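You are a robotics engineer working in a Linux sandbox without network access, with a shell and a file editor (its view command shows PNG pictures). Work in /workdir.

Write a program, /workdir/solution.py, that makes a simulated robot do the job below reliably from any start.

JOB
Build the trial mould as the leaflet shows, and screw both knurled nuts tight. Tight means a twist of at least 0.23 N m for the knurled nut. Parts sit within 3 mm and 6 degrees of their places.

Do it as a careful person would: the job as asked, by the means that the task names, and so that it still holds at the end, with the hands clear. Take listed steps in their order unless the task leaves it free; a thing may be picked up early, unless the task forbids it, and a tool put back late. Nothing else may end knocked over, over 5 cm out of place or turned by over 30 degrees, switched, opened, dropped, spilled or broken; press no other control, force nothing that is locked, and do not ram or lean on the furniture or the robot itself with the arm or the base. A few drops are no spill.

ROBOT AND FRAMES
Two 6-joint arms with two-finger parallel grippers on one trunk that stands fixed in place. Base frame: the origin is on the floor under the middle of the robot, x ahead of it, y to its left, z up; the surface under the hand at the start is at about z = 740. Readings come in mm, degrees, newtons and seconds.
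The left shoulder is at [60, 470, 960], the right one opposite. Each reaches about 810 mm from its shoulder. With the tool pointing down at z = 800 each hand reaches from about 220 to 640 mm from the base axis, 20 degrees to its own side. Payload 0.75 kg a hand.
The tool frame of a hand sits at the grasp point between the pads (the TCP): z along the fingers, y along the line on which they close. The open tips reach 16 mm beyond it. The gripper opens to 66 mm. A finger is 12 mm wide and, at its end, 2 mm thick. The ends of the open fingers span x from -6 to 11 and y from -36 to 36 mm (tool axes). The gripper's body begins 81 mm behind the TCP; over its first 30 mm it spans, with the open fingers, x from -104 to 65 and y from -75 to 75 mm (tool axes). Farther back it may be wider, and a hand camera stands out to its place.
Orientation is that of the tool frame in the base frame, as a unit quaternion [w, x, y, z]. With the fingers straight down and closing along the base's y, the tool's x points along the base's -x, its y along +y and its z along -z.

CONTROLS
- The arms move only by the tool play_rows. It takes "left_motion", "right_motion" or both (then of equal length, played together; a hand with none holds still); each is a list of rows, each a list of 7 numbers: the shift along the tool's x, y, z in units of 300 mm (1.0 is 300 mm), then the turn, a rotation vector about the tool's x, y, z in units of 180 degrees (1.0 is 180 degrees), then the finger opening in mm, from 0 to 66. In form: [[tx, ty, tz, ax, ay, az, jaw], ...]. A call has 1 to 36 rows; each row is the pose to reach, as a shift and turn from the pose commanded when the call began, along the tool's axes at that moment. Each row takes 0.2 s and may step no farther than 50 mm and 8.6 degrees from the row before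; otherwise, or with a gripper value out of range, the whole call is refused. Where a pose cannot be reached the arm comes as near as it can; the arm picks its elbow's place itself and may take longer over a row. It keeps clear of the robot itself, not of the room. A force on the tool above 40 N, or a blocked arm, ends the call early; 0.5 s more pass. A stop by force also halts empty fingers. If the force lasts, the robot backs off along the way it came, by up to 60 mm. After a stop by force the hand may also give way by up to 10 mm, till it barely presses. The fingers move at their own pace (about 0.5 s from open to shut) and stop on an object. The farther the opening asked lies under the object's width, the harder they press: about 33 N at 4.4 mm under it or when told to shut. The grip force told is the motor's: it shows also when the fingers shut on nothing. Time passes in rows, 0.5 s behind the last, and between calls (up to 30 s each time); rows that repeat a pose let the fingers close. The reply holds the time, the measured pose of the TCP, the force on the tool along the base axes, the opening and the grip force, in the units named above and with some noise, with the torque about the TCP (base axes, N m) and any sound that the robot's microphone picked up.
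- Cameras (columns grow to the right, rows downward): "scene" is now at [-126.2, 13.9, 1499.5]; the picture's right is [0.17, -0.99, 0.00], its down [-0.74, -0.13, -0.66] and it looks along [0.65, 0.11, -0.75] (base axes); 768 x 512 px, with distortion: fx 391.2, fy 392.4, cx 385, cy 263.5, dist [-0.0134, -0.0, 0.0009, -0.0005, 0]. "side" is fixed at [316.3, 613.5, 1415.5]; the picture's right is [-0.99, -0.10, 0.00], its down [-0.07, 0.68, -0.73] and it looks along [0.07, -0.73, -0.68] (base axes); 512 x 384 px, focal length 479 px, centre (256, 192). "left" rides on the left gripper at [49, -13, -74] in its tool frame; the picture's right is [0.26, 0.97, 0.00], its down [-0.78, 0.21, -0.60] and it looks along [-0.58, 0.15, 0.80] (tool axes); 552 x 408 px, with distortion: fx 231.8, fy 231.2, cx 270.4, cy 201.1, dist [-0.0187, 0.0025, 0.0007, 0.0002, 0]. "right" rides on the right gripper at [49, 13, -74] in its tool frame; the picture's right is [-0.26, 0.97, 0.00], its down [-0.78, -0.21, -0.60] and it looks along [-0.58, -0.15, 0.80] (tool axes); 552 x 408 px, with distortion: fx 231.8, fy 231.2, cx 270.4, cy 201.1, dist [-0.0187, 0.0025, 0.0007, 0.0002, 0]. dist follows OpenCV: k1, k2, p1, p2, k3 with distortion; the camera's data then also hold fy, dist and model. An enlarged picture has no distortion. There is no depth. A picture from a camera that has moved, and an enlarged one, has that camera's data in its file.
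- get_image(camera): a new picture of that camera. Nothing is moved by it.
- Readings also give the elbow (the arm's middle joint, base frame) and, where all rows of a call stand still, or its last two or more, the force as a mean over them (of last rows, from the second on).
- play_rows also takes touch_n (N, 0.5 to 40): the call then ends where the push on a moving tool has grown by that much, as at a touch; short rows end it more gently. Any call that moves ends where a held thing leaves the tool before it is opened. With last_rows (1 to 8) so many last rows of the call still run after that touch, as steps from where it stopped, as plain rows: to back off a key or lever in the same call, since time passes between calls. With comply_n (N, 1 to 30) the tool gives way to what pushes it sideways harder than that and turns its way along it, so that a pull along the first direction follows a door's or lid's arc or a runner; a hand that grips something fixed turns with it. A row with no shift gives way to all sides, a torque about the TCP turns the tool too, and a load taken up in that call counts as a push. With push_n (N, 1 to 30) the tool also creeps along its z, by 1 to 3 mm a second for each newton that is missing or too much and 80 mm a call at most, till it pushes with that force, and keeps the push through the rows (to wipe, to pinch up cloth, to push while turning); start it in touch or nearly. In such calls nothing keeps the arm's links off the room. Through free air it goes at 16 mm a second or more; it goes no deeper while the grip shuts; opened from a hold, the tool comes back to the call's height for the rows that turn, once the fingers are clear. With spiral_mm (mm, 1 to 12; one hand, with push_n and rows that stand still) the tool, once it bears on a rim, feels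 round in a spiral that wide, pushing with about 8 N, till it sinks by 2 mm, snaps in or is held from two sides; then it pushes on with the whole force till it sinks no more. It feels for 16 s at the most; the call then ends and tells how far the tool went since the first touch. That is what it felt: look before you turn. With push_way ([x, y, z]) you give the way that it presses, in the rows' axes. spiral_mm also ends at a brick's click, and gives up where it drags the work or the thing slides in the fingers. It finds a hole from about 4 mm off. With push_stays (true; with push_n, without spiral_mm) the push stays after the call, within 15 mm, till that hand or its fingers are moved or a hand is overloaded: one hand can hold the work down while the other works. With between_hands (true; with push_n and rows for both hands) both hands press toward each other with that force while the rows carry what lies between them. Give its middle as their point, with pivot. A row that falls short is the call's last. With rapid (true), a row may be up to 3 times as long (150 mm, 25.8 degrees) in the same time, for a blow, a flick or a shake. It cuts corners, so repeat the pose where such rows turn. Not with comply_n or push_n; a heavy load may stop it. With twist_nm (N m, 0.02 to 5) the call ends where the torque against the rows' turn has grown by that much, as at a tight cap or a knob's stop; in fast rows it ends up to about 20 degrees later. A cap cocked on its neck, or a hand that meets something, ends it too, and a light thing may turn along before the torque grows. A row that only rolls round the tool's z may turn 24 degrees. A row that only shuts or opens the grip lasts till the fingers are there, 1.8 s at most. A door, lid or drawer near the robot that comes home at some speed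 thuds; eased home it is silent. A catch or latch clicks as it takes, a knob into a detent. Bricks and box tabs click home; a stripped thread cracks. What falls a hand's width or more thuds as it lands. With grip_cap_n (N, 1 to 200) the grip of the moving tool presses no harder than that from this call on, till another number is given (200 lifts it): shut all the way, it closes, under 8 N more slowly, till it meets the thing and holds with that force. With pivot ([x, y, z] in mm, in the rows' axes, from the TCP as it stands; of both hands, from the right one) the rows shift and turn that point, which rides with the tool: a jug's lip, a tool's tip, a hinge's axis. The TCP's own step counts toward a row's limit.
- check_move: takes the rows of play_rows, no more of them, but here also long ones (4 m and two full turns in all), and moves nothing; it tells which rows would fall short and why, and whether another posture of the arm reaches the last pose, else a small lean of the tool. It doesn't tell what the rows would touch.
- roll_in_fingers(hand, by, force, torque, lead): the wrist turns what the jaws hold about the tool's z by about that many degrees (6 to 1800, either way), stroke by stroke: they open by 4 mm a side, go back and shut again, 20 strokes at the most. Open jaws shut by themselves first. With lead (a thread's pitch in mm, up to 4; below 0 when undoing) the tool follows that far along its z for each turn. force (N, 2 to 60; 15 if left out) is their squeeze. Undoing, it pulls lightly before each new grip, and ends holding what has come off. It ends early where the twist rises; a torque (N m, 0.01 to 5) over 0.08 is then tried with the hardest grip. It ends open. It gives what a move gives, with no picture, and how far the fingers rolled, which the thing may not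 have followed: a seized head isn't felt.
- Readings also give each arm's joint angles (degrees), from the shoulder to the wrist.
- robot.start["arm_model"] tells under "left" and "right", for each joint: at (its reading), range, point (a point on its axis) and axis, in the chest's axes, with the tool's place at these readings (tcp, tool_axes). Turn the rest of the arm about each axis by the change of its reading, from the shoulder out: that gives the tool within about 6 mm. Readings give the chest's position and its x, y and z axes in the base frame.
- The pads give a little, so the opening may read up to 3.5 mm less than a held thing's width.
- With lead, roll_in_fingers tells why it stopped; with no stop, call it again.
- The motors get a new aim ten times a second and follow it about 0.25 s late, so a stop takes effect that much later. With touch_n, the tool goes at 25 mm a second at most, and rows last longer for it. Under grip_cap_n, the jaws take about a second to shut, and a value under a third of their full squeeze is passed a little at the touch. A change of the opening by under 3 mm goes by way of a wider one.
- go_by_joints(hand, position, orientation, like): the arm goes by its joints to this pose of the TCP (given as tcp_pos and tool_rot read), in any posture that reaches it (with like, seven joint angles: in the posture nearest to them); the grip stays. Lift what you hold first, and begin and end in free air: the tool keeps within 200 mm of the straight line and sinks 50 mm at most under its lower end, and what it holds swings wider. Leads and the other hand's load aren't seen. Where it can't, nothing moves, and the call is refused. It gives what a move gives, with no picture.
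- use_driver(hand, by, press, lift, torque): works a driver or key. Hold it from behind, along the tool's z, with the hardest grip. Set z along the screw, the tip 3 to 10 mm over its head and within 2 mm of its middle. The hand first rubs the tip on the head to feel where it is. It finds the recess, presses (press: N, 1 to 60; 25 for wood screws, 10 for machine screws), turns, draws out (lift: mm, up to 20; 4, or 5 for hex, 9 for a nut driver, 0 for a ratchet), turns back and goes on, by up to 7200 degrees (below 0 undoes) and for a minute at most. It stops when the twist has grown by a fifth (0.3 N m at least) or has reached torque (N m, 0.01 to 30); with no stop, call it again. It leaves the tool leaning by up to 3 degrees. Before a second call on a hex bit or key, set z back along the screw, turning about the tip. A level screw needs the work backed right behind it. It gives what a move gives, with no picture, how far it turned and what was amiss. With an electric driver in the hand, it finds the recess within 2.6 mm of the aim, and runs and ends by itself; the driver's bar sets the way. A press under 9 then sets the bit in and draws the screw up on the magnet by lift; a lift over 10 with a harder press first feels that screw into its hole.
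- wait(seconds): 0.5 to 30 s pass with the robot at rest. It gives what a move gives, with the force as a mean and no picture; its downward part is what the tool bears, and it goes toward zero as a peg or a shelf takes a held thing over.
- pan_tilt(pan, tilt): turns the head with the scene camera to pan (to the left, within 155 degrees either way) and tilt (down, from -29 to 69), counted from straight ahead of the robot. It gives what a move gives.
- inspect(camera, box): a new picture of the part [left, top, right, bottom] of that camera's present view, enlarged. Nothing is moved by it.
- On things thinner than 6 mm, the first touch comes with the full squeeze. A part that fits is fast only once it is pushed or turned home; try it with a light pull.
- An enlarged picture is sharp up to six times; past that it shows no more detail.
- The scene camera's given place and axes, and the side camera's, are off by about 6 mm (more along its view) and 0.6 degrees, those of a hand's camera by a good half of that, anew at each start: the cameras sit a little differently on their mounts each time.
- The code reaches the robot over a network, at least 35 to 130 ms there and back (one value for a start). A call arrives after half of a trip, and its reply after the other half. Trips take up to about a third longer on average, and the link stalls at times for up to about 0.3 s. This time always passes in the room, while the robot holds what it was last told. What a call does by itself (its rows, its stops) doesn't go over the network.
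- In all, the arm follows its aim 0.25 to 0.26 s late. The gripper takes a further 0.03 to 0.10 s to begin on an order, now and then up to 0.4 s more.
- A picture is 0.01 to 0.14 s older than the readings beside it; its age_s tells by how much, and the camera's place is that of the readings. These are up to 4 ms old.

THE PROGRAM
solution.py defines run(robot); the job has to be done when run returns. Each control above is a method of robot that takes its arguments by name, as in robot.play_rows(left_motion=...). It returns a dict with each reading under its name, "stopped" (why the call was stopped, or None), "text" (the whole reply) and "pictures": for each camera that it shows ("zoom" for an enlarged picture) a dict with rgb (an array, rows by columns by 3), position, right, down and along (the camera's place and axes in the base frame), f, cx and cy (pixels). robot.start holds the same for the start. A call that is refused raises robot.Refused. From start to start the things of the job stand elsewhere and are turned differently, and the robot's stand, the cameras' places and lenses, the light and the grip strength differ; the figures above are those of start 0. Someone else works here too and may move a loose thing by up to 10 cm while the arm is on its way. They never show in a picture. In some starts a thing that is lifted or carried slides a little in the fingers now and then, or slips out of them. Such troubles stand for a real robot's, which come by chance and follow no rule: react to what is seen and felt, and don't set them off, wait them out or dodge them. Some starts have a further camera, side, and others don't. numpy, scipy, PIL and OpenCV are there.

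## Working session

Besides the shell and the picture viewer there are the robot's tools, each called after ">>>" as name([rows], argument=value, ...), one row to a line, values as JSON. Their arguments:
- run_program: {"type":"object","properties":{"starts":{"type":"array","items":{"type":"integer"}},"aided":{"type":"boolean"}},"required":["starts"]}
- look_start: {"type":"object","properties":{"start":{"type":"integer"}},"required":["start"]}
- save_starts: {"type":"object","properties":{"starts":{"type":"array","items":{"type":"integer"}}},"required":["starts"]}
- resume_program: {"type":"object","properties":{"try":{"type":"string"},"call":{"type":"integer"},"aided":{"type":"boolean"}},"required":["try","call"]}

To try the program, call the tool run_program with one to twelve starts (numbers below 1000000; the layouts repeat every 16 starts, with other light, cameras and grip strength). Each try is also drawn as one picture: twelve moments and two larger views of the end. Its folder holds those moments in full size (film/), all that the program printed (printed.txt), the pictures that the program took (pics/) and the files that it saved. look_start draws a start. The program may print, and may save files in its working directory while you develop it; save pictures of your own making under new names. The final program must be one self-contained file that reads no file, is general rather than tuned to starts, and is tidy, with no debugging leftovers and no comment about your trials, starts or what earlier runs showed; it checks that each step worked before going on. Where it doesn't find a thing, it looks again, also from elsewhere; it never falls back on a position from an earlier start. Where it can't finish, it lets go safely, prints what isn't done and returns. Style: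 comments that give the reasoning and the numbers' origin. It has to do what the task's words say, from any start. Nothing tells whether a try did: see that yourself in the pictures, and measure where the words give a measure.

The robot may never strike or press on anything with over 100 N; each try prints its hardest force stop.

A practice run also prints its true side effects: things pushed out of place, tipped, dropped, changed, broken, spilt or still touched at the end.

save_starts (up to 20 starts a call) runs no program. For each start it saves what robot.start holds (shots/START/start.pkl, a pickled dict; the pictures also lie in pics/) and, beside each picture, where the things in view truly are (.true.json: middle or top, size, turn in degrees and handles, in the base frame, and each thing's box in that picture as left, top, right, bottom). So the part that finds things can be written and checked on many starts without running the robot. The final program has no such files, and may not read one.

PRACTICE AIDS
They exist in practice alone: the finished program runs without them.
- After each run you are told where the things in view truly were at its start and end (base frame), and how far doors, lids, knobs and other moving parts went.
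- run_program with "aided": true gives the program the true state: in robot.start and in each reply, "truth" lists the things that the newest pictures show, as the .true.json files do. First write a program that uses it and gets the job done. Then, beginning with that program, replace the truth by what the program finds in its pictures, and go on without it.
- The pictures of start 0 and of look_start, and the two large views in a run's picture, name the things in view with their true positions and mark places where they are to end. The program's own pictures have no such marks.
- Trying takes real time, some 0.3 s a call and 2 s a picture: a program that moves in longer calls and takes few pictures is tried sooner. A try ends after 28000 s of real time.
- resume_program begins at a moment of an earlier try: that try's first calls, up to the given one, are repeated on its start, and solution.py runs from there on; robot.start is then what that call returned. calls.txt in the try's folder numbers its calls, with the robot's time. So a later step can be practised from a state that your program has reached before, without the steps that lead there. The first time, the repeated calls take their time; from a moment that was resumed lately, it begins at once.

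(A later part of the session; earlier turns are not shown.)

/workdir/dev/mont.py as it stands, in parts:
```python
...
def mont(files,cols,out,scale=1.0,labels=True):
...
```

```bash
cd /workdir; ls; wc -l src/*.py dev/*.py; cat src/00_head.py src/10_geom.py src/20_shape.py src/25_parts.py
```

```text
dev
pics
runs
shots
solution.py
src
start0
    8 src/00_head.py
   74 src/10_geom.py
   88 src/20_shape.py
   48 src/25_parts.py
  289 src/30_view.py
   48 src/40_kin.py
  115 src/50_arm.py
    6 dev/build.py
   18 dev/common.py
   64 dev/dims.py
   16 dev/draw.py
   32 dev/exp_base.py
   17 dev/jb.py
   13 dev/mont.py
   18 dev/plot.py
   20 dev/t1.py
  874 total
"""Builds the trial mould of the leaflet and screws its two nuts tight."""

import itertools

import cv2
import numpy as np
from scipy import ndimage
from scipy.spatial.transform import Rotation


# --------------------------------------------------------------------------
# Frames
# --------------------------------------------------------------------------

def rot(vec):
    """Rotation matrix of a rotation vector (radians)."""
    return cv2.Rodrigues(np.asarray(vec, float).reshape(3))[0]


def rotvec(R):
    return Rotation.from_matrix(R).as_rotvec()


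def turn(axis, degrees):
    """Rotation about the x (0), y (1) or z (2) axis."""
    return rot(np.eye(3)[axis] * np.radians(degrees))


def frame(R=None, p=(0, 0, 0)):
    T = np.eye(4)
    if R is not None:
        T[:3, :3] = R
    T[:3, 3] = p
    return T


def upright(x, y, z, yaw=0.0):
    return frame(turn(2, yaw), (x, y, z))


def inv(T):
    return frame(T[:3, :3].T, -T[:3, :3].T @ T[:3, 3])


def apply(T, P):
    return np.asarray(P, float) @ T[:3, :3].T + T[:3, 3]


def shifted(T, d):
    return frame(T[:3, :3], T[:3, 3] + d)


def nudged(T, step, about):
    """T after a small shift step[:3] and a turn step[3:] about a point."""
    R = rot(step[3:])
    return frame(R @ T[:3, :3], R @ (T[:3, 3] - about) + about + step[:3])


def gap(A, B):
    """The shift (mm) and turn (radians) that lead from pose A to pose B."""
    return np.r_[B[:3, 3] - A[:3, 3], rotvec(B[:3, :3] @ A[:3, :3].T)]


def yaw_of(T):
    return np.degrees(np.arctan2(T[1, 0], T[0, 0]))


def lean_of(T):
    return np.degrees(np.arccos(np.clip(T[2, 2], -1, 1)))


def wrap(angle, period=360.0):
    return (angle + period / 2) % period - period / 2


def unit(v):
    v = np.asarray(v, float)
    return v / (np.linalg.norm(v, axis=-1, keepdims=True) + 1e-12)


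def norm(v):
    return np.linalg.norm(v, axis=-1)


# --------------------------------------------------------------------------
# Shapes: solids that hide things, and the edges that a camera sees of them
# --------------------------------------------------------------------------

class Shape:
    """Boxes (x0, x1, y0, y1, z0, z1) and turned pieces (x, y, [(r, z), ...]
    from the bottom up), with further edges: circles (x, y, r, z) and
    rectangles (x0, x1, y0, y1, z). The top sunk mm of a box hide nothing.
    """

    SPACING = 0.5                       # mm between the samples of an edge

    def __init__(self, boxes=(), turned=(), circles=(), rectangles=(), sunk=0.0):
        edges, cylinders, self.barrels = [], [], []
        for x0, x1, y0, y1, z0, z1 in boxes:
            edges += self._rectangle(x0, x1, y0, y1, z0)
            edges += self._rectangle(x0, x1, y0, y1, z1)
            edges += [self._line((x, y, z0), (x, y, z1))
                      for x in (x0, x1) for y in (y0, y1)]
        for x, y, profile in turned:
            edges += [self._circle(x, y, r, z) for r, z in profile]
            for (r0, z0), (r1, z1) in zip(profile, profile[1:]):
                if z1 > z0:
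                    cylinders.append((x, y, min(r0, r1), z0, z1))
                if r0 == r1:
                    self.barrels.append((x, y, r0, z0, z1))
        edges += [self._circle(*c) for c in circles]
        for r in rectangles:
            edges += self._rectangle(*r)
        self.boxes = np.array(boxes, float).reshape(-1, 6) - [0, 0, 0, 0, 0, sunk]
        self.cylinders = np.array(cylinders, float).reshape(-1, 5)
        self.points = np.vstack([p for p, _ in edges])
        self.tangents = np.vstack([t for _, t in edges])
        self.low, self.high = self.points.min(0), self.points.max(0)
        self.middle = (self.low + self.high) / 2
        self.radius = norm(self.points - self.middle).max()

    def _line(self, a, b):
        a, b = np.array(a, float), np.array(b, float)
        n = max(2, int(norm(b - a) / self.SPACING))
        s = (np.arange(n) + 0.5) / n
        return a + s[:, None] * (b - a), np.tile(unit(b - a), (n, 1))

    def _rectangle(self, x0, x1, y0, y1, z):
        c = [(x0, y0, z), (x1, y0, z), (x1, y1, z), (x0, y1, z)]
        return [self._line(c[i], c[(i + 1) % 4]) for i in range(4)]

    def _circle(self, x, y, r, z):
        n = max(24, int(2 * np.pi * r / self.SPACING))
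        a = np.arange(n) * 2 * np.pi / n
        return (np.c_[x + r * np.cos(a), y + r * np.sin(a), np.full(n, z)],
                np.c_[-np.sin(a), np.cos(a), np.zeros(n)])

    def edges(self, eye):
        """Edge samples and their tangents, with the cylinders' outlines as
        they are seen from eye."""
        edges = [(self.points, self.tangents)]
        for x, y, r, z0, z1 in self.barrels:
            d = np.hypot(eye[0] - x, eye[1] - y)
            if d > 1.05 * r:
                towards = np.arctan2(eye[1] - y, eye[0] - x)
                for a in towards + np.array([1, -1]) * np.arccos(r / d):
                    p = (x + r * np.cos(a), y + r * np.sin(a))
                    edges.append(self._line(p + (z0,), p + (z1,)))
        return np.vstack([p for p, _ in edges]), np.vstack([t for _, t in edges])

    def hides(self, P, eye, grow):
        """Which of the points P lie behind a solid grown by so many mm."""
        D = eye - P
        D = np.where(np.abs(D) < 1e-9, 1e-9, D)
        hidden = np.zeros(len(P), bool)
        for box in self.boxes:
            a, b = (box[0::2] - grow - P) / D, (box[1::2] + grow - P) / D
            enter, leave = np.minimum(a, b).max(1), np.maximum(a, b).min(1)
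            hidden |= np.maximum(enter, 0) < np.minimum(leave, 1)
        for x, y, r, z0, z1 in self.cylinders:
            Q = P[:, :2] - (x, y)
            dd = (D[:, :2] ** 2).sum(1)
            mid = -(Q * D[:, :2]).sum(1) / dd
            half = mid ** 2 - ((Q ** 2).sum(1) - (r + grow) ** 2) / dd
            half = np.sqrt(np.maximum(half, 0))
            a, b = (z0 - grow - P[:, 2]) / D[:, 2], (z1 + grow - P[:, 2]) / D[:, 2]
            enter = np.maximum(mid - half, np.minimum(a, b))
            leave = np.minimum(mid + half, np.maximum(a, b))
            hidden |= np.maximum(enter, 0) < np.minimum(leave, 1)
        return hidden


# --------------------------------------------------------------------------
# The parts. Sizes in mm, measured in enlarged pictures; each shape's origin is
# the middle of its underside.
# --------------------------------------------------------------------------

TABLE = 740.0
BOTH = (1, -1)
PILLAR = 50.0               # the pillars stand this far from the middle, along x
GUIDE_PIN = 16.0            # the springs' pins, along y
EJECTOR_PIN = 21.0          # the ejector's pins and the inserts' pockets, along x


def slab(length, width, height):
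    return (-length / 2, length / 2, -width / 2, width / 2, 0, height)


SHAPES = {
    "base": Shape(
        [slab(176, 84, 13)],
        [(s * PILLAR, 0, [(4.9, 13), (4.9, 93), (3.95, 94.5), (3.95, 108), (3, 109.5)])
         for s in BOTH]
        + [(0, s * GUIDE_PIN, [(3.9, 13), (3.9, 43), (2.9, 44)]) for s in BOTH]
        + [(s * PILLAR, -s * 19, [(2.8, 13), (2.8, 21)]) for s in BOTH]),
    "ejector": Shape(
        [slab(70, 50, 10)],
        [(s * EJECTOR_PIN, 0, [(2.5, 10), (2.5, 58), (1.7, 59)]) for s in BOTH],
        [(0, s * GUIDE_PIN, 4.6, 10) for s in BOTH]),
    "spring": Shape([], [(0, 0, [(7.1, 0.6), (7.1, 18.2)])], [(0, 0, 4.9, 18.2)]),
    "riser": Shape([slab(26, 56, 32)], [],
                   [(0, 0, 5.6, 32)] + [(0, s * 19, 3.7, 32) for s in BOTH]),
    "core": Shape(
        [slab(128, 56, 18)], [], [(s * PILLAR, 0, 5.4, 18) for s in BOTH],
        [(s * EJECTOR_PIN - 13.4, s * EJECTOR_PIN + 13.4, -15.4, 15.4, 18) for s in BOTH]),
    "insert": Shape([slab(26, 30, 19.8)], [], [(0, 0, 3.6, 17.5)],
                    [(-10.7, 10.7, -12.4, 12.4, 19.8)], sunk=2.3),
    "cavity": Shape([slab(128, 56, 20)], [],
                    [(s * PILLAR, 0, 8.3, 20) for s in BOTH] + [(0, 0, 5.3, 20)]),
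    "bush": Shape([], [(0, 0, [(7.9, 0.6), (7.9, 15.8), (12, 15.8), (12, 25.6)])],
                  [(0, 0, 5.3, 26)]),
    "sprue": Shape([], [(0, 0, [(4.9, 0.6), (4.9, 16), (12, 16), (12, 29), (11, 30)])],
                   [(0, 0, 7, 30)]),
    "ring": Shape([], [(0, 0, [(25, 0), (25, 10.6)])], [(0, 0, 13.2, 10.6)]),
    "nut": Shape([], [(0, 0, [(8.3, 0), (8.3, 7), (13.8, 7), (13.8, 17)])],
                 [(0, 0, 4.2, 17)]),
    "block": Shape([slab(40, 40, 18)], [], [(0, 0, 5.5, 18)]),
}
```

```bash
cd /workdir; cat src/30_view.py src/40_kin.py src/50_arm.py; cat dev/common.py dev/draw.py dev/build.py dev/mont.py; cat /tmp/e.py
```

```text
# --------------------------------------------------------------------------
# Pictures, and fitting shapes to their edges
# --------------------------------------------------------------------------

class Body:
    """A shape at a pose. It hides what lies within margin mm behind it; just
    under zero lets a solid's own front edges, and those it touches, show."""

    def __init__(self, shape, pose, margin=-0.25):
        self.shape, self.pose, self.margin = shape, pose, margin

    @property
    def place(self):
        return self.pose[:3, 3]

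    @property
    def middle(self):
        return apply(self.pose, self.shape.middle)


def told_pose(picture):
    """The camera's pose as the robot reports it (rounded, so made square)."""
    u, _, vt = np.linalg.svd(np.c_[picture["right"], picture["down"], picture["along"]])
    return frame(u @ vt, picture["position"])


class Lens:
    """A camera's pose and its mapping of points to pixels."""

    def __init__(self, picture, pose):
        self.pose = pose
        self.f = np.array([picture["f"], picture.get("fy", picture["f"])], float)
        self.centre = np.array([picture["cx"], picture["cy"]], float) - PIXEL_MIDDLE
        self.dist = np.array(picture.get("dist", np.zeros(5)), float)
        self.size = np.array(picture["rgb"].shape[1::-1])

    @property
    def eye(self):
        return self.pose[:3, 3]

    def project(self, X):
        C = (np.asarray(X, float) - self.eye) @ self.pose[:3, :3]
        z = np.maximum(C[..., 2], 1e-3)
        # Far outside the picture the lens polynomial would fold back into it.
        x, y = np.clip(C[..., 0] / z, -2.5, 2.5), np.clip(C[..., 1] / z, -2.5, 2.5)
        k1, k2, p1, p2, k3 = self.dist
        r2 = x * x + y * y
        k = 1 + r2 * (k1 + r2 * (k2 + r2 * k3))
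        xy = np.stack([x * k + 2 * p1 * x * y + p2 * (r2 + 2 * x * x),
                       y * k + p1 * (r2 + 2 * y * y) + 2 * p2 * x * y], -1)
        return xy * self.f + self.centre

    def inside(self, uv, border=2):
        return ((uv >= border) & (uv <= self.size - 1 - border)).all(-1)

    def scale(self, X):
        """Pixels per mm at the points X."""
        return self.f[0] / np.maximum((X - self.eye) @ self.pose[:3, 2], 1.0)


PIXEL_MIDDLE = 0.5


class View(Lens):
    """A picture with its camera."""

    WAYS = 8                # directions of edges that are told apart
    FAINT = 2.0             # grey levels per pixel that count as half an edge

    def __init__(self, picture, pose):
        super().__init__(picture, pose)
        self.rgb = picture["rgb"]
        self.smooth = cv2.GaussianBlur(self.rgb.astype(np.float32), (0, 0), 0.8)
        self._maps = {}

    def colours(self, uv):
        uv = np.asarray(uv, np.float32)
        flat = uv.reshape(-1, 2)
        # remap takes no more than 32767 rows or columns.
        rows = np.resize(flat, (len(flat) // 1000 + 1, 1000, 2))
        got = cv2.remap(self.smooth, rows, None, cv2.INTER_LINEAR,
                        borderMode=cv2.BORDER_REPLICATE)
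        return got.reshape(-1, 3)[:len(flat)].reshape(uv.shape[:-1] + (3,))

    def edge_maps(self, slack):
        """For each direction, how surely an edge runs within slack pixels."""
        if slack not in self._maps:
            if slack == 0:
                gx = cv2.Sobel(self.smooth, cv2.CV_32F, 1, 0) / 8
                gy = cv2.Sobel(self.smooth, cv2.CV_32F, 0, 1) / 8
                xx, xy, yy = (gx * gx).mean(2), (gx * gy).mean(2), (gy * gy).mean(2)
                across = [np.sqrt(np.maximum(
                    xx * np.cos(a) ** 2 + xy * np.sin(2 * a) + yy * np.sin(a) ** 2, 0))
                    for a in np.arange(self.WAYS, dtype=np.float32) * np.pi / self.WAYS]
                maps = [np.maximum(across[i] - 1.5 * across[i - self.WAYS // 2], 0) ** 2
                        for i in range(self.WAYS)]
                maps = [m / (m + self.FAINT ** 2) for m in maps]
            else:
                disc = cv2.getStructuringElement(cv2.MORPH_ELLIPSE, (2 * slack + 1,) * 2)
                maps = [cv2.GaussianBlur(cv2.dilate(m, disc), (0, 0), 0.6 * slack)
                        for m in self.edge_maps(0)]
            self._maps[slack] = np.array(maps)
        return self._maps[slack]

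    def edge_score(self, uv, normals, slack):
        """How surely there are edges at uv that run across these normals."""
        way = np.rint(np.arctan2(normals[..., 1], normals[..., 0])
                      * self.WAYS / np.pi).astype(int) % self.WAYS
        at = np.clip(np.rint(uv).astype(int), 0, self.size - 1)
        return self.edge_maps(slack)[way, at[..., 1], at[..., 0]]

    def edges_near(self, uv, normals, reach):
        """Offsets along the normals, and strengths from 0 to 1, of the four
        clearest edges within reach pixels of each point."""
        steps = np.arange(-reach - 2, reach + 2.5, 1.0)
        along = np.c_[-normals[:, 1], normals[:, 0]]
        line = uv[:, None] + steps[:, None] * normals[:, None]
        profile = sum(self.colours(line + s * along[:, None]) for s in (-1.2, 0, 1.2)) / 3
        slope = np.sqrt(((profile[:, 2:] - profile[:, :-2]) ** 2).mean(2)) / 2
        a, b, c = slope[:, :-2], slope[:, 1:-1], slope[:, 2:]
        peak = np.where((b >= a) & (b > c), b, 0)
        where = steps[2:-2] + np.clip((c - a) / (2 * (2 * b - a - c) + 1e-6), -0.5, 0.5)
        best = np.argsort(-peak, 1)[:, :4]
        peak = np.take_along_axis(peak, best, 1)
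        # Sharpening leaves faint echoes beside a strong edge.
        sure = peak ** 2 / (peak ** 2 + self.FAINT ** 2 + (0.25 * peak[:, :1]) ** 2)
        return np.take_along_axis(where, best, 1), sure


def hidden_by(bodies, X, eye):
    """Which of the points X are hidden from eye by any of the bodies."""
    hidden = np.zeros(len(X), bool)
    if len(X):
        rays, lengths = unit(X - eye), norm(X - eye)
        for body in bodies:
            to = body.middle - eye
            ahead = np.clip(rays @ to, 0, lengths)
            near = norm(to - ahead[:, None] * rays) < body.shape.radius + body.margin + 1
            near &= ~hidden
            if near.any():
                back = inv(body.pose)
                hidden[near] = body.shape.hides(apply(back, X[near]), apply(back, eye),
                                                body.margin)
    return hidden


class Trace:
    """The edges of a body that a view should show, about 3 pixels apart."""

    def __init__(self, view, body, others):
        self.view, self.body = view, body
        P, T = body.shape.edges(apply(inv(body.pose), view.eye))
        X = apply(body.pose, P)
        uv = view.project(X)
        length = norm(view.project(apply(body.pose, P + Shape.SPACING * T)) - uv)
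        length = np.minimum(length, 3.0) * view.inside(uv, 4)
        keep = np.diff(np.floor(np.cumsum(length) / 3.0), prepend=0) > 0
        solid = Body(body.shape, body.pose)
        keep[keep] = ~hidden_by([solid] + [b for b in others if b is not body],
                                X[keep], view.eye)
        self.P, self.T = P[keep], T[keep]

    def __len__(self):
        return len(self.P)

    def pixels(self):
        """The samples' places in space and in the picture, and their normals."""
        X = apply(self.body.pose, self.P)
        uv = self.view.project(X)
        t = unit(self.view.project(apply(self.body.pose, self.P + 0.1 * self.T)) - uv)
        return X, uv, np.c_[t[:, 1], -t[:, 0]]

    def motion(self, about):
        """Pixels moved per mm and per radian of the body's motion: N x 2 x 6."""
        X, uv, _ = self.pixels()
        J = np.stack([(self.view.project(X + 0.05 * e) - uv) / 0.05 for e in np.eye(3)], -1)
        return np.concatenate([J, np.cross((X - about)[:, None], J)], -1)

    def agreement(self):
        """For each sample, how surely the picture has an edge there."""
        if not len(self):
            return np.zeros(0)
        X, uv, normals = self.pixels()
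        # A pixel's blur, and 0.3 mm for the chamfers that the shapes leave out.
        slack = np.hypot(0.9, 0.3 * self.view.scale(X))[:, None]
        where, sure = self.view.edges_near(uv, normals, int(2 * slack.max()) + 1)
        return (sure * np.exp(-0.5 * (where / slack) ** 4)).max(1)


def agreement(views, bodies, others):
    """The share of the bodies' edges that the views show, and their number."""
    found = np.concatenate([Trace(v, b, others).agreement() for v in views for b in bodies])
    return (found.mean() if len(found) else 0.0), len(found)


class Free:
    """Bodies and views that a fit may move as one. spread is how far off they
    may be: three shifts (mm) and three turns (degrees) about a point, along
    the given axes."""

    def __init__(self, members, about, spread, axes=None):
        self.members, self.about = members, np.array(about, float)
        axes = np.eye(3) if axes is None else axes
        self.basis = np.kron(np.eye(2), axes) * np.r_[spread[:3], np.radians(spread[3:])]
        self.moved = np.zeros(6)        # in units of the spread

    def sign(self, trace):
        return (any(m is trace.body for m in self.members)
                - any(m is trace.view for m in self.members))

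    def move(self, by):
        self.moved += by
        step = self.basis @ by
        for member in self.members:
            member.pose = nudged(member.pose, step, self.about)
        self.about = self.about + step[:3]


def coarse_fit(traces, free, slack, tries=3000):
    """Moves free to where most edges agree, out of many poses drawn from
    within twice its spread; slack is the finest step, in pixels."""
    traces = [t for t in traces if len(t)]
    stride = max(1, sum(map(len, traces)) // 400)
    parts = []
    for t in traces:
        _, uv, normals = t.pixels()
        J = free.sign(t) * t.motion(free.about) @ free.basis
        parts.append((t.view, uv[::stride], normals[::stride], J[::stride]))
    if not parts:
        return
    travel = np.sqrt(np.mean(np.concatenate([J for *_, J in parts]) ** 2, (0, 1)) * 2).max()
    random = np.random.default_rng(0)
    best, width = np.zeros((1, 6)), 2.0
    # Each round keeps the best few, and looks closer around them.
    while True:
        loose = max(slack, min(int(width * travel / 8), 8))
        poses = best[np.arange(tries) % len(best)] + random.uniform(-width, width, (tries, 6))
        poses[:len(best)] = best
        score = sum(view.edge_score(uv + np.einsum("nik,tk->tni", J, poses), normals,
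                                    loose).sum(1) for view, uv, normals, J in parts)
        score = score / sum(len(uv) for _, uv, *_ in parts) - 0.002 * (poses ** 2).sum(1)
        best = poses[np.argsort(-score)[:12]]
        if width * travel < 3 * slack:
            break
        width /= 2.5
    free.move(best[0])


def fine_fit(pairs, frees, others, slack=1.5):
    """Least squares on the edges of the (view, body) pairs, which lie within
    about slack mm of their places. Returns the spread that is left, as a
    covariance in units of the frees' own."""
    unknowns = 6 * len(frees)
    weight = np.eye(unknowns)
    for mm in (slack, slack / 2, slack / 4, 0.2):
        traces = [t for t in (Trace(v, b, others) for v, b in pairs) if len(t)]
        if not traces:
            break
        rows, wheres, sures, widths, noises = [], [], [], [], []
        for t in traces:
            X, uv, normals = t.pixels()
            scale = t.view.scale(X)
            width = np.hypot(0.7, mm * scale)
            where, sure = t.view.edges_near(uv, normals, int(2.5 * np.median(width)) + 2)
            J = np.zeros((len(t), unknowns))
            for i, free in enumerate(frees):
                if free.sign(t):
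                    J[:, 6 * i:6 * i + 6] = free.sign(t) * np.einsum(
                        "ni,nik->nk", normals, t.motion(free.about)) @ free.basis
            rows.append(J), wheres.append(where), sures.append(sure), widths.append(width)
            # Neighbouring samples err alike, so each counts as a coarse one.
            noises.append(np.hypot(1.0, 0.4 * scale))
        J, where, sure = np.vstack(rows), np.vstack(wheres), np.vstack(sures)
        width, noise = np.concatenate(widths)[:, None], np.concatenate(noises)
        moved = np.concatenate([f.moved for f in frees])
        step = np.zeros(unknowns)
        for _ in range(8):
            # Each edge found pulls by its chance of being the true one.
            chance = sure * np.exp(-0.5 * ((where - (J @ step)[:, None]) / width) ** 2)
            total = chance.sum(1) + 1e-9
            aim = (chance * where).sum(1) / total
            w = total / (total + 0.3) / noise ** 2
            weight = (J.T * w) @ J + np.eye(unknowns)
            step = np.linalg.solve(weight, (J.T * w) @ aim - moved)
        for i, free in enumerate(frees):
            free.move(step[6 * i:6 * i + 6])
    return np.linalg.inv(weight)


# --------------------------------------------------------------------------
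# The arms' geometry, worked out from robot.start["arm_model"]. Joint angles
# are in degrees and counted as on the right arm: swing, shoulder, elbow,
# forearm roll, wrist, tool roll.
# --------------------------------------------------------------------------

UPPER_ARM, FOREARM, HAND = 305.87, 299.98, 199.75
ELBOW_STRAIGHT = 11.22
TOOL_IN_LINK = np.array([[0, 0, 1], [0, 1, 0], [-1, 0, 0]], float)
DOWN = np.diag([-1.0, 1.0, -1.0])       # the tool upright, closing along y


def forward(shoulder, q):
    """The tool's pose at these joint angles."""
    swing = turn(2, q[0])
    upper = swing @ turn(1, q[1] - 90 + ELBOW_STRAIGHT)
    fore = swing @ turn(1, q[1] + q[2] - 90)
    link = fore @ turn(0, q[3]) @ turn(1, q[4]) @ turn(0, q[5])
    return frame(link @ TOOL_IN_LINK, shoulder + UPPER_ARM * upper[:, 0]
                 + FOREARM * fore[:, 0] + HAND * link[:, 0])


def stretch(shoulder, T):
    """How far the wrist is from the shoulder; 606 mm is a straight arm."""
    return norm(T[:3, 3] - HAND * T[:3, 2] - shoulder)


def inverse(shoulder, T):
    """The joint angles, elbow up, that come nearest to a pose of the tool."""
    x, y, z = T[:3, 3] - HAND * T[:3, 2] - shoulder
    bend = np.arccos(np.clip((x * x + y * y + z * z - UPPER_ARM ** 2 - FOREARM ** 2)
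                             / (2 * UPPER_ARM * FOREARM), -1, 1))
    rise = np.arctan2(z, np.hypot(x, y)) + np.arctan2(
        FOREARM * np.sin(bend), UPPER_ARM + FOREARM * np.cos(bend))
    swing = np.arctan2(y, x)
    fore = turn(2, np.degrees(swing)) @ turn(1, np.degrees(bend - rise))
    M = fore.T @ T[:3, :3] @ TOOL_IN_LINK.T
    q = np.degrees([swing, -rise, bend, np.arctan2(M[1, 0], -M[2, 0]),
                    np.arccos(np.clip(M[0, 0], -1, 1)), np.arctan2(M[0, 1], M[0, 2])])
    return q + [0, 90 - ELBOW_STRAIGHT, ELBOW_STRAIGHT, 0, 0, 0]


def jacobian(shoulder, q):
    """The tool's shift (mm) and turn (radians) per degree of each joint."""
    T = forward(shoulder, q)
    return np.stack([gap(T, forward(shoulder, q + 0.01 * e)) / 0.01 for e in np.eye(6)], 1)


# --------------------------------------------------------------------------
# Moving an arm
# --------------------------------------------------------------------------

class Trouble(Exception):
    """A step didn't work out; the text says what was seen."""


class Joints:
    """Brings an arm's readings to given poses.

    A soft joint rests at its command plus a sag, and lags by a band of
    friction against the way it last moved. Both change with posture and load,
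    so a small Kalman filter per joint keeps learning them, and every command
    is corrected by them.
    """

    def __init__(self, robot, hand):
        self.robot, self.hand = robot, hand
        self.side = 1 if hand == "left" else -1
        self.shoulder = (np.array(robot.start["arm_model"][hand]["point"][1])
                         + robot.start["chest position"])
        self.jaw = 66.0
        # Sag and band in degrees, measured at a reach of 500 mm.
        self.lag = np.array([[0, 1.1, 0.4, 0, 0.1, 0], [0.4, 0.75, 0.3, 0.1, 0.1, 0.35]]).T
        self.doubt = np.array([np.diag([s, b]) ** 2 for s, b in zip(
            [0.1, 0.5, 0.5, 0.2, 0.3, 0.1], [0.15, 0.25, 0.15, 0.1, 0.1, 0.15])])
        self.take(robot.start)
        self.command = self.read        # near enough until the first resync
        self.in_step = False

    def take(self, reply):
        w, x, y, z = reply[self.hand + "_tool_rot"]
        self.read = frame(Rotation.from_quat([x, y, z, w]).as_matrix(),
                          reply[self.hand + "_tcp_pos"])
        self.q = inverse(self.shoulder, self.read)
        self.width = reply[self.hand + "_gripper_width"]
        self.force = np.array(reply[self.hand + "_ft_force"])
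        self.reply = reply

    def resync(self):
        """Rows count from the commanded pose, which is unknown after a stop;
        a move by joints to where the arm is, in free air, sets it anew."""
        T = forward(self.shoulder, self.q - self.lag[:, 0])
        x, y, z, w = Rotation.from_matrix(T[:3, :3]).as_quat()
        try:
            self.take(self.robot.go_by_joints(hand=self.hand, position=T[:3, 3].tolist(),
                                              orientation=[w, x, y, z]))
            self.command, self.in_step = T, True
        except self.robot.Refused:
            pass

    def send(self, commands, jaws=None, **options):
        """Plays joint commands as rows. Returns why the robot stopped, if so."""
        jaws = np.full(len(commands), self.jaw) if jaws is None else jaws
        rows, last = [], self.command
        for q, jaw in zip(commands, jaws):
            T = forward(self.shoulder, q)
            step = gap(last, T)
            # A row may step 50 mm and 8.6 degrees.
            n = int(max(norm(step[:3]) / 48, np.degrees(norm(step[3:])) / 8.3)) + 1
            rows += [(nudged(last, step * k / n, last[:3, 3]), jaw) for k in range(1, n + 1)]
            last = T
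        for first in range(0, len(rows), 36):
            batch, back = rows[first:first + 36], inv(self.command)
            motion = [np.r_[(back @ T)[:3, 3] / 300, rotvec((back @ T)[:3, :3]) / np.pi,
                            jaw].tolist() for T, jaw in batch]
            self.take(self.robot.play_rows(**{self.hand + "_motion": motion}, **options))
            self.command, self.jaw = batch[-1][0], batch[-1][1]
            if self.reply["stopped"]:
                self.command = forward(self.shoulder, self.q - self.lag[:, 0])
                self.in_step = False
                return self.reply["stopped"]
        return None

    def follow(self, path, free=True, **options):
        """Leads the readings along a path of joint angles. In free air the
        miss at its end tells about sag and band."""
        path = np.array(path)
        # Less than this is within the scatter of a move, about 0.3 mm.
        least = np.array([0.03, 0.04, 0.06, 0.06, 0.08, 0.2])
        way, at, commands = np.zeros(6), self.q.copy(), []
        for k, q in enumerate(path):
            ahead = path[min(k + 1, len(path) - 1)] - at
            way = np.where(np.abs(ahead) > least, np.sign(ahead), way)
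            at = np.where(np.abs(q - at) > least, q, at)
            commands.append(q - self.lag[:, 0] + way * self.lag[:, 1])
        before = self.q
        stopped = self.send(commands, **options)
        self.unsettle(0.02 + 0.002 * norm(forward(self.shoulder, before)[:3, 3]
                                          - self.read[:3, 3]))
        if free and not stopped:
            for j in np.flatnonzero(way):
                h, P = np.array([1, -way[j]]), self.doubt[j]
                gain = P @ h / (h @ P @ h + [0.05, 0.09, 0.15, 0.08, 0.12, 0.12][j] ** 2)
                self.lag[j] += gain * np.clip(self.q[j] - path[-1, j], -2, 2)
                self.lag[j, 1] = np.clip(self.lag[j, 1], 0, 2.5)
                self.doubt[j] = P - np.outer(gain, h @ P)
        return stopped

    def unsettle(self, degrees):
        """Posture or load have changed, so the sag may have by about this."""
        sag = degrees * np.array([0.2, 1, 1, 0.5, 0.6, 0.2])
        self.doubt[:, 0, 0] += sag ** 2
        self.doubt[:, 1, 1] += (degrees * np.array([0.2, 0.4, 0.3, 0.1, 0.1, 0.1])) ** 2

    def line(self, T, step, start=None):
        """Joint angles along the straight line to T, step mm apart."""
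        start = self.read if start is None else start
        d = gap(start, T)
        n = int(max(norm(d[:3]) / step, np.degrees(norm(d[3:])) / min(8, step))) + 1
        return [inverse(self.shoulder, nudged(start, d * k / n, start[:3, 3]))
                for k in range(1, n + 1)]
import sys, os, json, glob, pickle, time
import numpy as np, cv2
np.set_printoptions(precision=2,suppress=True,linewidth=200)
sys.path.insert(0,'/workdir/dev')
from mont import mont
def load_src(upto='99'):
    g={}
    for f in sorted(glob.glob('/workdir/src/*.py')):
        if os.path.basename(f)[:2]<=upto: exec(compile(open(f).read(),f,'exec'),g)
    return g
def load_pic(path):
    d=json.load(open(path[:-4]+'.json'))
    d={k:(np.array(v) if isinstance(v,list) else v) for k,v in d.items()}
    d['rgb']=cv2.imread(path)[:,:,::-1].copy(); return d
KIND={'mould base plate':'base','ejector plate':'ejector','core plate':'core','cavity plate':'cavity','riser block':'riser','return spring':'spring','copper insert':'insert','guide bush':'bush','sprue bush':'sprue','locating ring':'ring','knurled nut':'nut'}
D6=np.array([1,1,1,57.2958,57.2958,57.2958])
def use(ns,upto='99'):
    g=load_src(upto); ns.update({k:v for k,v in g.items() if k[:2]!='__'}); return g
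import numpy as np, cv2
def draw(g,view,bodies,others,k=2,crop=None,gamma=0.8):
    im=(255*(view.rgb[:,:,::-1]/255.)**gamma).astype(np.uint8)
    im=cv2.resize(im,None,fx=k,fy=k,interpolation=cv2.INTER_CUBIC)
    allp=[]
    for b in bodies:
        t=g['Trace'](view,b,others)
        if not len(t): continue
        _,uv,_=t.pixels(); a=t.agreement(); allp.append(uv)
        for (u,v),s in zip((uv+0.5)*k-0.5,a):
            cv2.circle(im,(int(round(u)),int(round(v))),1 if k>1 else 0,(0,255,0) if s>0.5 else (255,0,255),-1)
    if crop and allp:
        P=np.vstack(allp)*k; c=(P.min(0)+P.max(0))/2; h=max((P.max(0)-P.min(0)).max()/2+15*k,20)
        M=np.array([[crop/2/h,0,-(c[0]-h)*crop/2/h],[0,crop/2/h,-(c[1]-h)*crop/2/h]])
        im=cv2.warpAffine(im,M,(crop,crop),flags=cv2.INTER_LINEAR)
    return im
import sys,glob,os
# usage: build.py [upto] [extra files]
upto=sys.argv[1] if len(sys.argv)>1 else '99'
s=''.join(open(f).read() for f in sorted(glob.glob('/workdir/src/*.py')) if os.path.basename(f)[:2]<=upto)
for f in sys.argv[2:]: s+='\n\n'+open(f).read()
open('/workdir/solution.py','w').write(s)
import sys, numpy as np, cv2
def mont(files,cols,out,scale=1.0,labels=True):
    ims=[cv2.imread(f) if isinstance(f,str) else f for f in files]
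    h=max(i.shape[0] for i in ims); w=max(i.shape[1] for i in ims)
    rows=(len(ims)+cols-1)//cols
    M=np.zeros((rows*h,cols*w,3),np.uint8)
    for k,i in enumerate(ims):
        M[(k//cols)*h:(k//cols)*h+i.shape[0],(k%cols)*w:(k%cols)*w+i.shape[1]]=i
        if labels and isinstance(files[k],str): cv2.putText(M,files[k].split('/')[-1][:-4],((k%cols)*w+4,(k//cols)*h+int(16/scale)),0,0.5/scale,(0,255,255),max(1,int(1/scale)))
    if scale!=1: M=cv2.resize(M,None,fx=scale,fy=scale,interpolation=cv2.INTER_AREA)
    cv2.imwrite(out,M)
if __name__=='__main__':
    mont(sys.argv[3:],int(sys.argv[1]),'/tmp/a.png',float(sys.argv[2]))
import pickle
np.set_printoptions(precision=2,suppress=True,linewidth=200)
D6=np.array([1,1,1,57.3,57.3,57.3])
def run(robot):
    arms=[Joints(robot,h) for h in('left','right')]
    out={}
    for a in arms:
        T=frame(DOWN,[260,a.side*520,1060]); q=inverse(a.shoulder,T)
        a.follow(np.linspace(a.q,q,8)[1:],free=False); a.resync(); print(a.in_step,gap(T,a.read)*D6)
    robot.pan_tilt(pan=0,tilt=50)
    r=robot.get_image(camera='scene'); out['truth']=r['truth']; out['full']=r['pictures']['scene']
    L=Lens(out['full'],told_pose(out['full']))
    uv=L.project(np.array([[x,y,z] for x in(230,740) for y in(-470,470) for z in(740,)]+[[650,0,860]]))
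    lo,hi=uv.min(0),uv.max(0); print(lo,hi)
    out['tiles']=[]
    for u in np.linspace(lo[0],hi[0]-171,3):
        for v in np.linspace(lo[1],hi[1]-114,2):
            out['tiles'].append(robot.inspect(camera='scene',box=[int(u),int(v),int(u)+171,int(v)+114])['pictures']['zoom'])
    out['hand']=[]
    rng=np.random.default_rng(0)
    for a in arms:
        def at(r,az,z,yaw=0,tilt=0):
            az=-a.side*az
            return frame(turn(2,az)@turn(1,-tilt)@turn(2,yaw)@DOWN,[60+r*np.cos(np.radians(az)),a.side*470+r*np.sin(np.radians(az)),z])
        for k,(T,jaw) in enumerate([(at(480,45,900),66),(at(520,55,890,90),30),(at(540,40,890,-90),5),(at(640,45,900,0,30),66)]):
            a.jaw=jaw
            a.follow(np.linspace(a.q,inverse(a.shoulder,T),14)[1:]); e=[norm(gap(T,a.read)[:3])]
            for i in range(4): a.follow(a.line(T,2)); e.append(norm(gap(T,a.read)[:3]))
            p=robot.get_image(camera=a.hand)['pictures'][a.hand]
            out['hand'].append((a.hand,a.read,a.width,p))
            d=[]
            for i in range(3):
                a.follow(a.line(shifted(T,[0,0,-5*(i+1)]),2)); d.append(gap(shifted(T,[0,0,-5*(i+1)]),a.read)[:3])
            print(a.hand,np.array(e),*d,a.lag.T.ravel())
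        T=frame(DOWN,[260,a.side*520,1060]); a.follow(a.line(shifted(a.read,[0,0,60]),30)); a.follow(np.linspace(a.q,inverse(a.shoulder,T),10)[1:])
    pickle.dump(out,open('out.pkl','wb'))
```

View /workdir/start0/pics/000_scene.png

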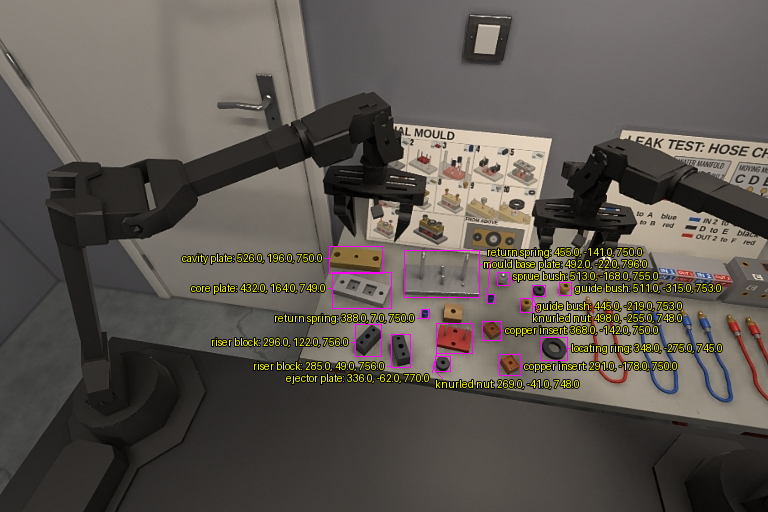

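```bash
cd /workdir; cat > /tmp/v.py <<'E'
import sys; sys.path.insert(0,'/workdir/dev')
from common import *
o=pickle.load(open('runs/010_start1/out.pkl','rb'))
mont([p['rgb'][:,:,::-1] for p in o['tiles']][::1],2,'/tmp/a.png',0.9)
mont([h[3]['rgb'][:,:,::-1] for h in o['hand']],4,'/tmp/b.png',0.8)
for t in o['truth']: print(t)
E
python /tmp/v.py
```

```text
{'name': 'mould base plate', 'centre': [510.0, 38.0, 796.0], 'size': [176.0, 84.0, 111.0], 'yaw': -72.0, 'tilt': 0, 'foot_top_z': [740.0, 851.0]}
{'name': 'ejector plate', 'centre': [323.0, 302.0, 770.0], 'size': [70.0, 50.0, 60.0], 'yaw': 130.0, 'tilt': 0, 'foot_top_z': [740.0, 799.0]}
{'name': 'core plate', 'centre': [427.0, 258.0, 749.0], 'size': [128.0, 56.0, 18.0], 'yaw': -98.0, 'tilt': 0, 'foot_top_z': [740.0, 758.0]}
{'name': 'cavity plate', 'centre': [533.0, 228.0, 750.0], 'size': [128.0, 56.0, 20.0], 'yaw': -77.0, 'tilt': 0, 'foot_top_z': [740.0, 760.0]}
{'name': 'riser block', 'centre': [335.0, 182.0, 756.0], 'size': [26.0, 56.0, 32.0], 'yaw': -68.0, 'tilt': 0, 'foot_top_z': [740.0, 772.0]}
{'name': 'return spring', 'centre': [292.0, -154.0, 750.0], 'size': [15.0, 14.0, 19.0], 'yaw': -139.0, 'tilt': 0, 'foot_top_z': [740.0, 759.0]}
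{'name': 'copper insert', 'centre': [395.0, -85.0, 750.0], 'size': [26.0, 30.0, 20.0], 'yaw': -109.0, 'tilt': 0, 'foot_top_z': [740.0, 760.0]}
{'name': 'guide bush', 'centre': [599.0, -209.0, 753.0], 'size': [24.0, 24.0, 26.0], 'yaw': 84.0, 'tilt': 0, 'foot_top_z': [740.0, 766.0]}
{'name': 'riser block', 'centre': [332.0, -217.0, 756.0], 'size': [26.0, 56.0, 32.0], 'yaw': 30.0, 'tilt': 0, 'foot_top_z': [740.0, 772.0]}
{'name': 'return spring', 'centre': [388.0, 94.0, 750.0], 'size': [15.0, 14.0, 19.0], 'yaw': 145.0, 'tilt': 0, 'foot_top_z': [740.0, 759.0]}
{'name': 'copper insert', 'centre': [484.0, -192.0, 750.0], 'size': [26.0, 30.0, 20.0], 'yaw': -46.0, 'tilt': 0, 'foot_top_z': [740.0, 760.0]}
{'name': 'guide bush', 'centre': [281.0, 73.0, 753.0], 'size': [24.0, 24.0, 26.0], 'yaw': 140.0, 'tilt': 0, 'foot_top_z': [740.0, 766.0]}
{'name': 'sprue bush', 'centre': [345.0, 63.0, 755.0], 'size': [24.0, 24.0, 30.0], 'yaw': -110.0, 'tilt': 0, 'foot_top_z': [740.0, 770.0]}
{'name': 'locating ring', 'centre': [294.0, -57.0, 745.0], 'size': [50.0, 50.0, 11.0], 'yaw': 23.0, 'tilt': 0, 'foot_top_z': [740.0, 751.0]}
{'name': 'knurled nut', 'centre': [463.0, -91.0, 748.0], 'size': [28.0, 28.0, 17.0], 'yaw': -7.0, 'tilt': 0, 'foot_top_z': [740.0, 757.0]}
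{'name': 'knurled nut', 'centre': [336.0, 9.0, 748.0], 'size': [28.0, 28.0, 17.0], 'yaw': 16.0, 'tilt': 0, 'foot_top_z': [740.0, 757.0]}
```

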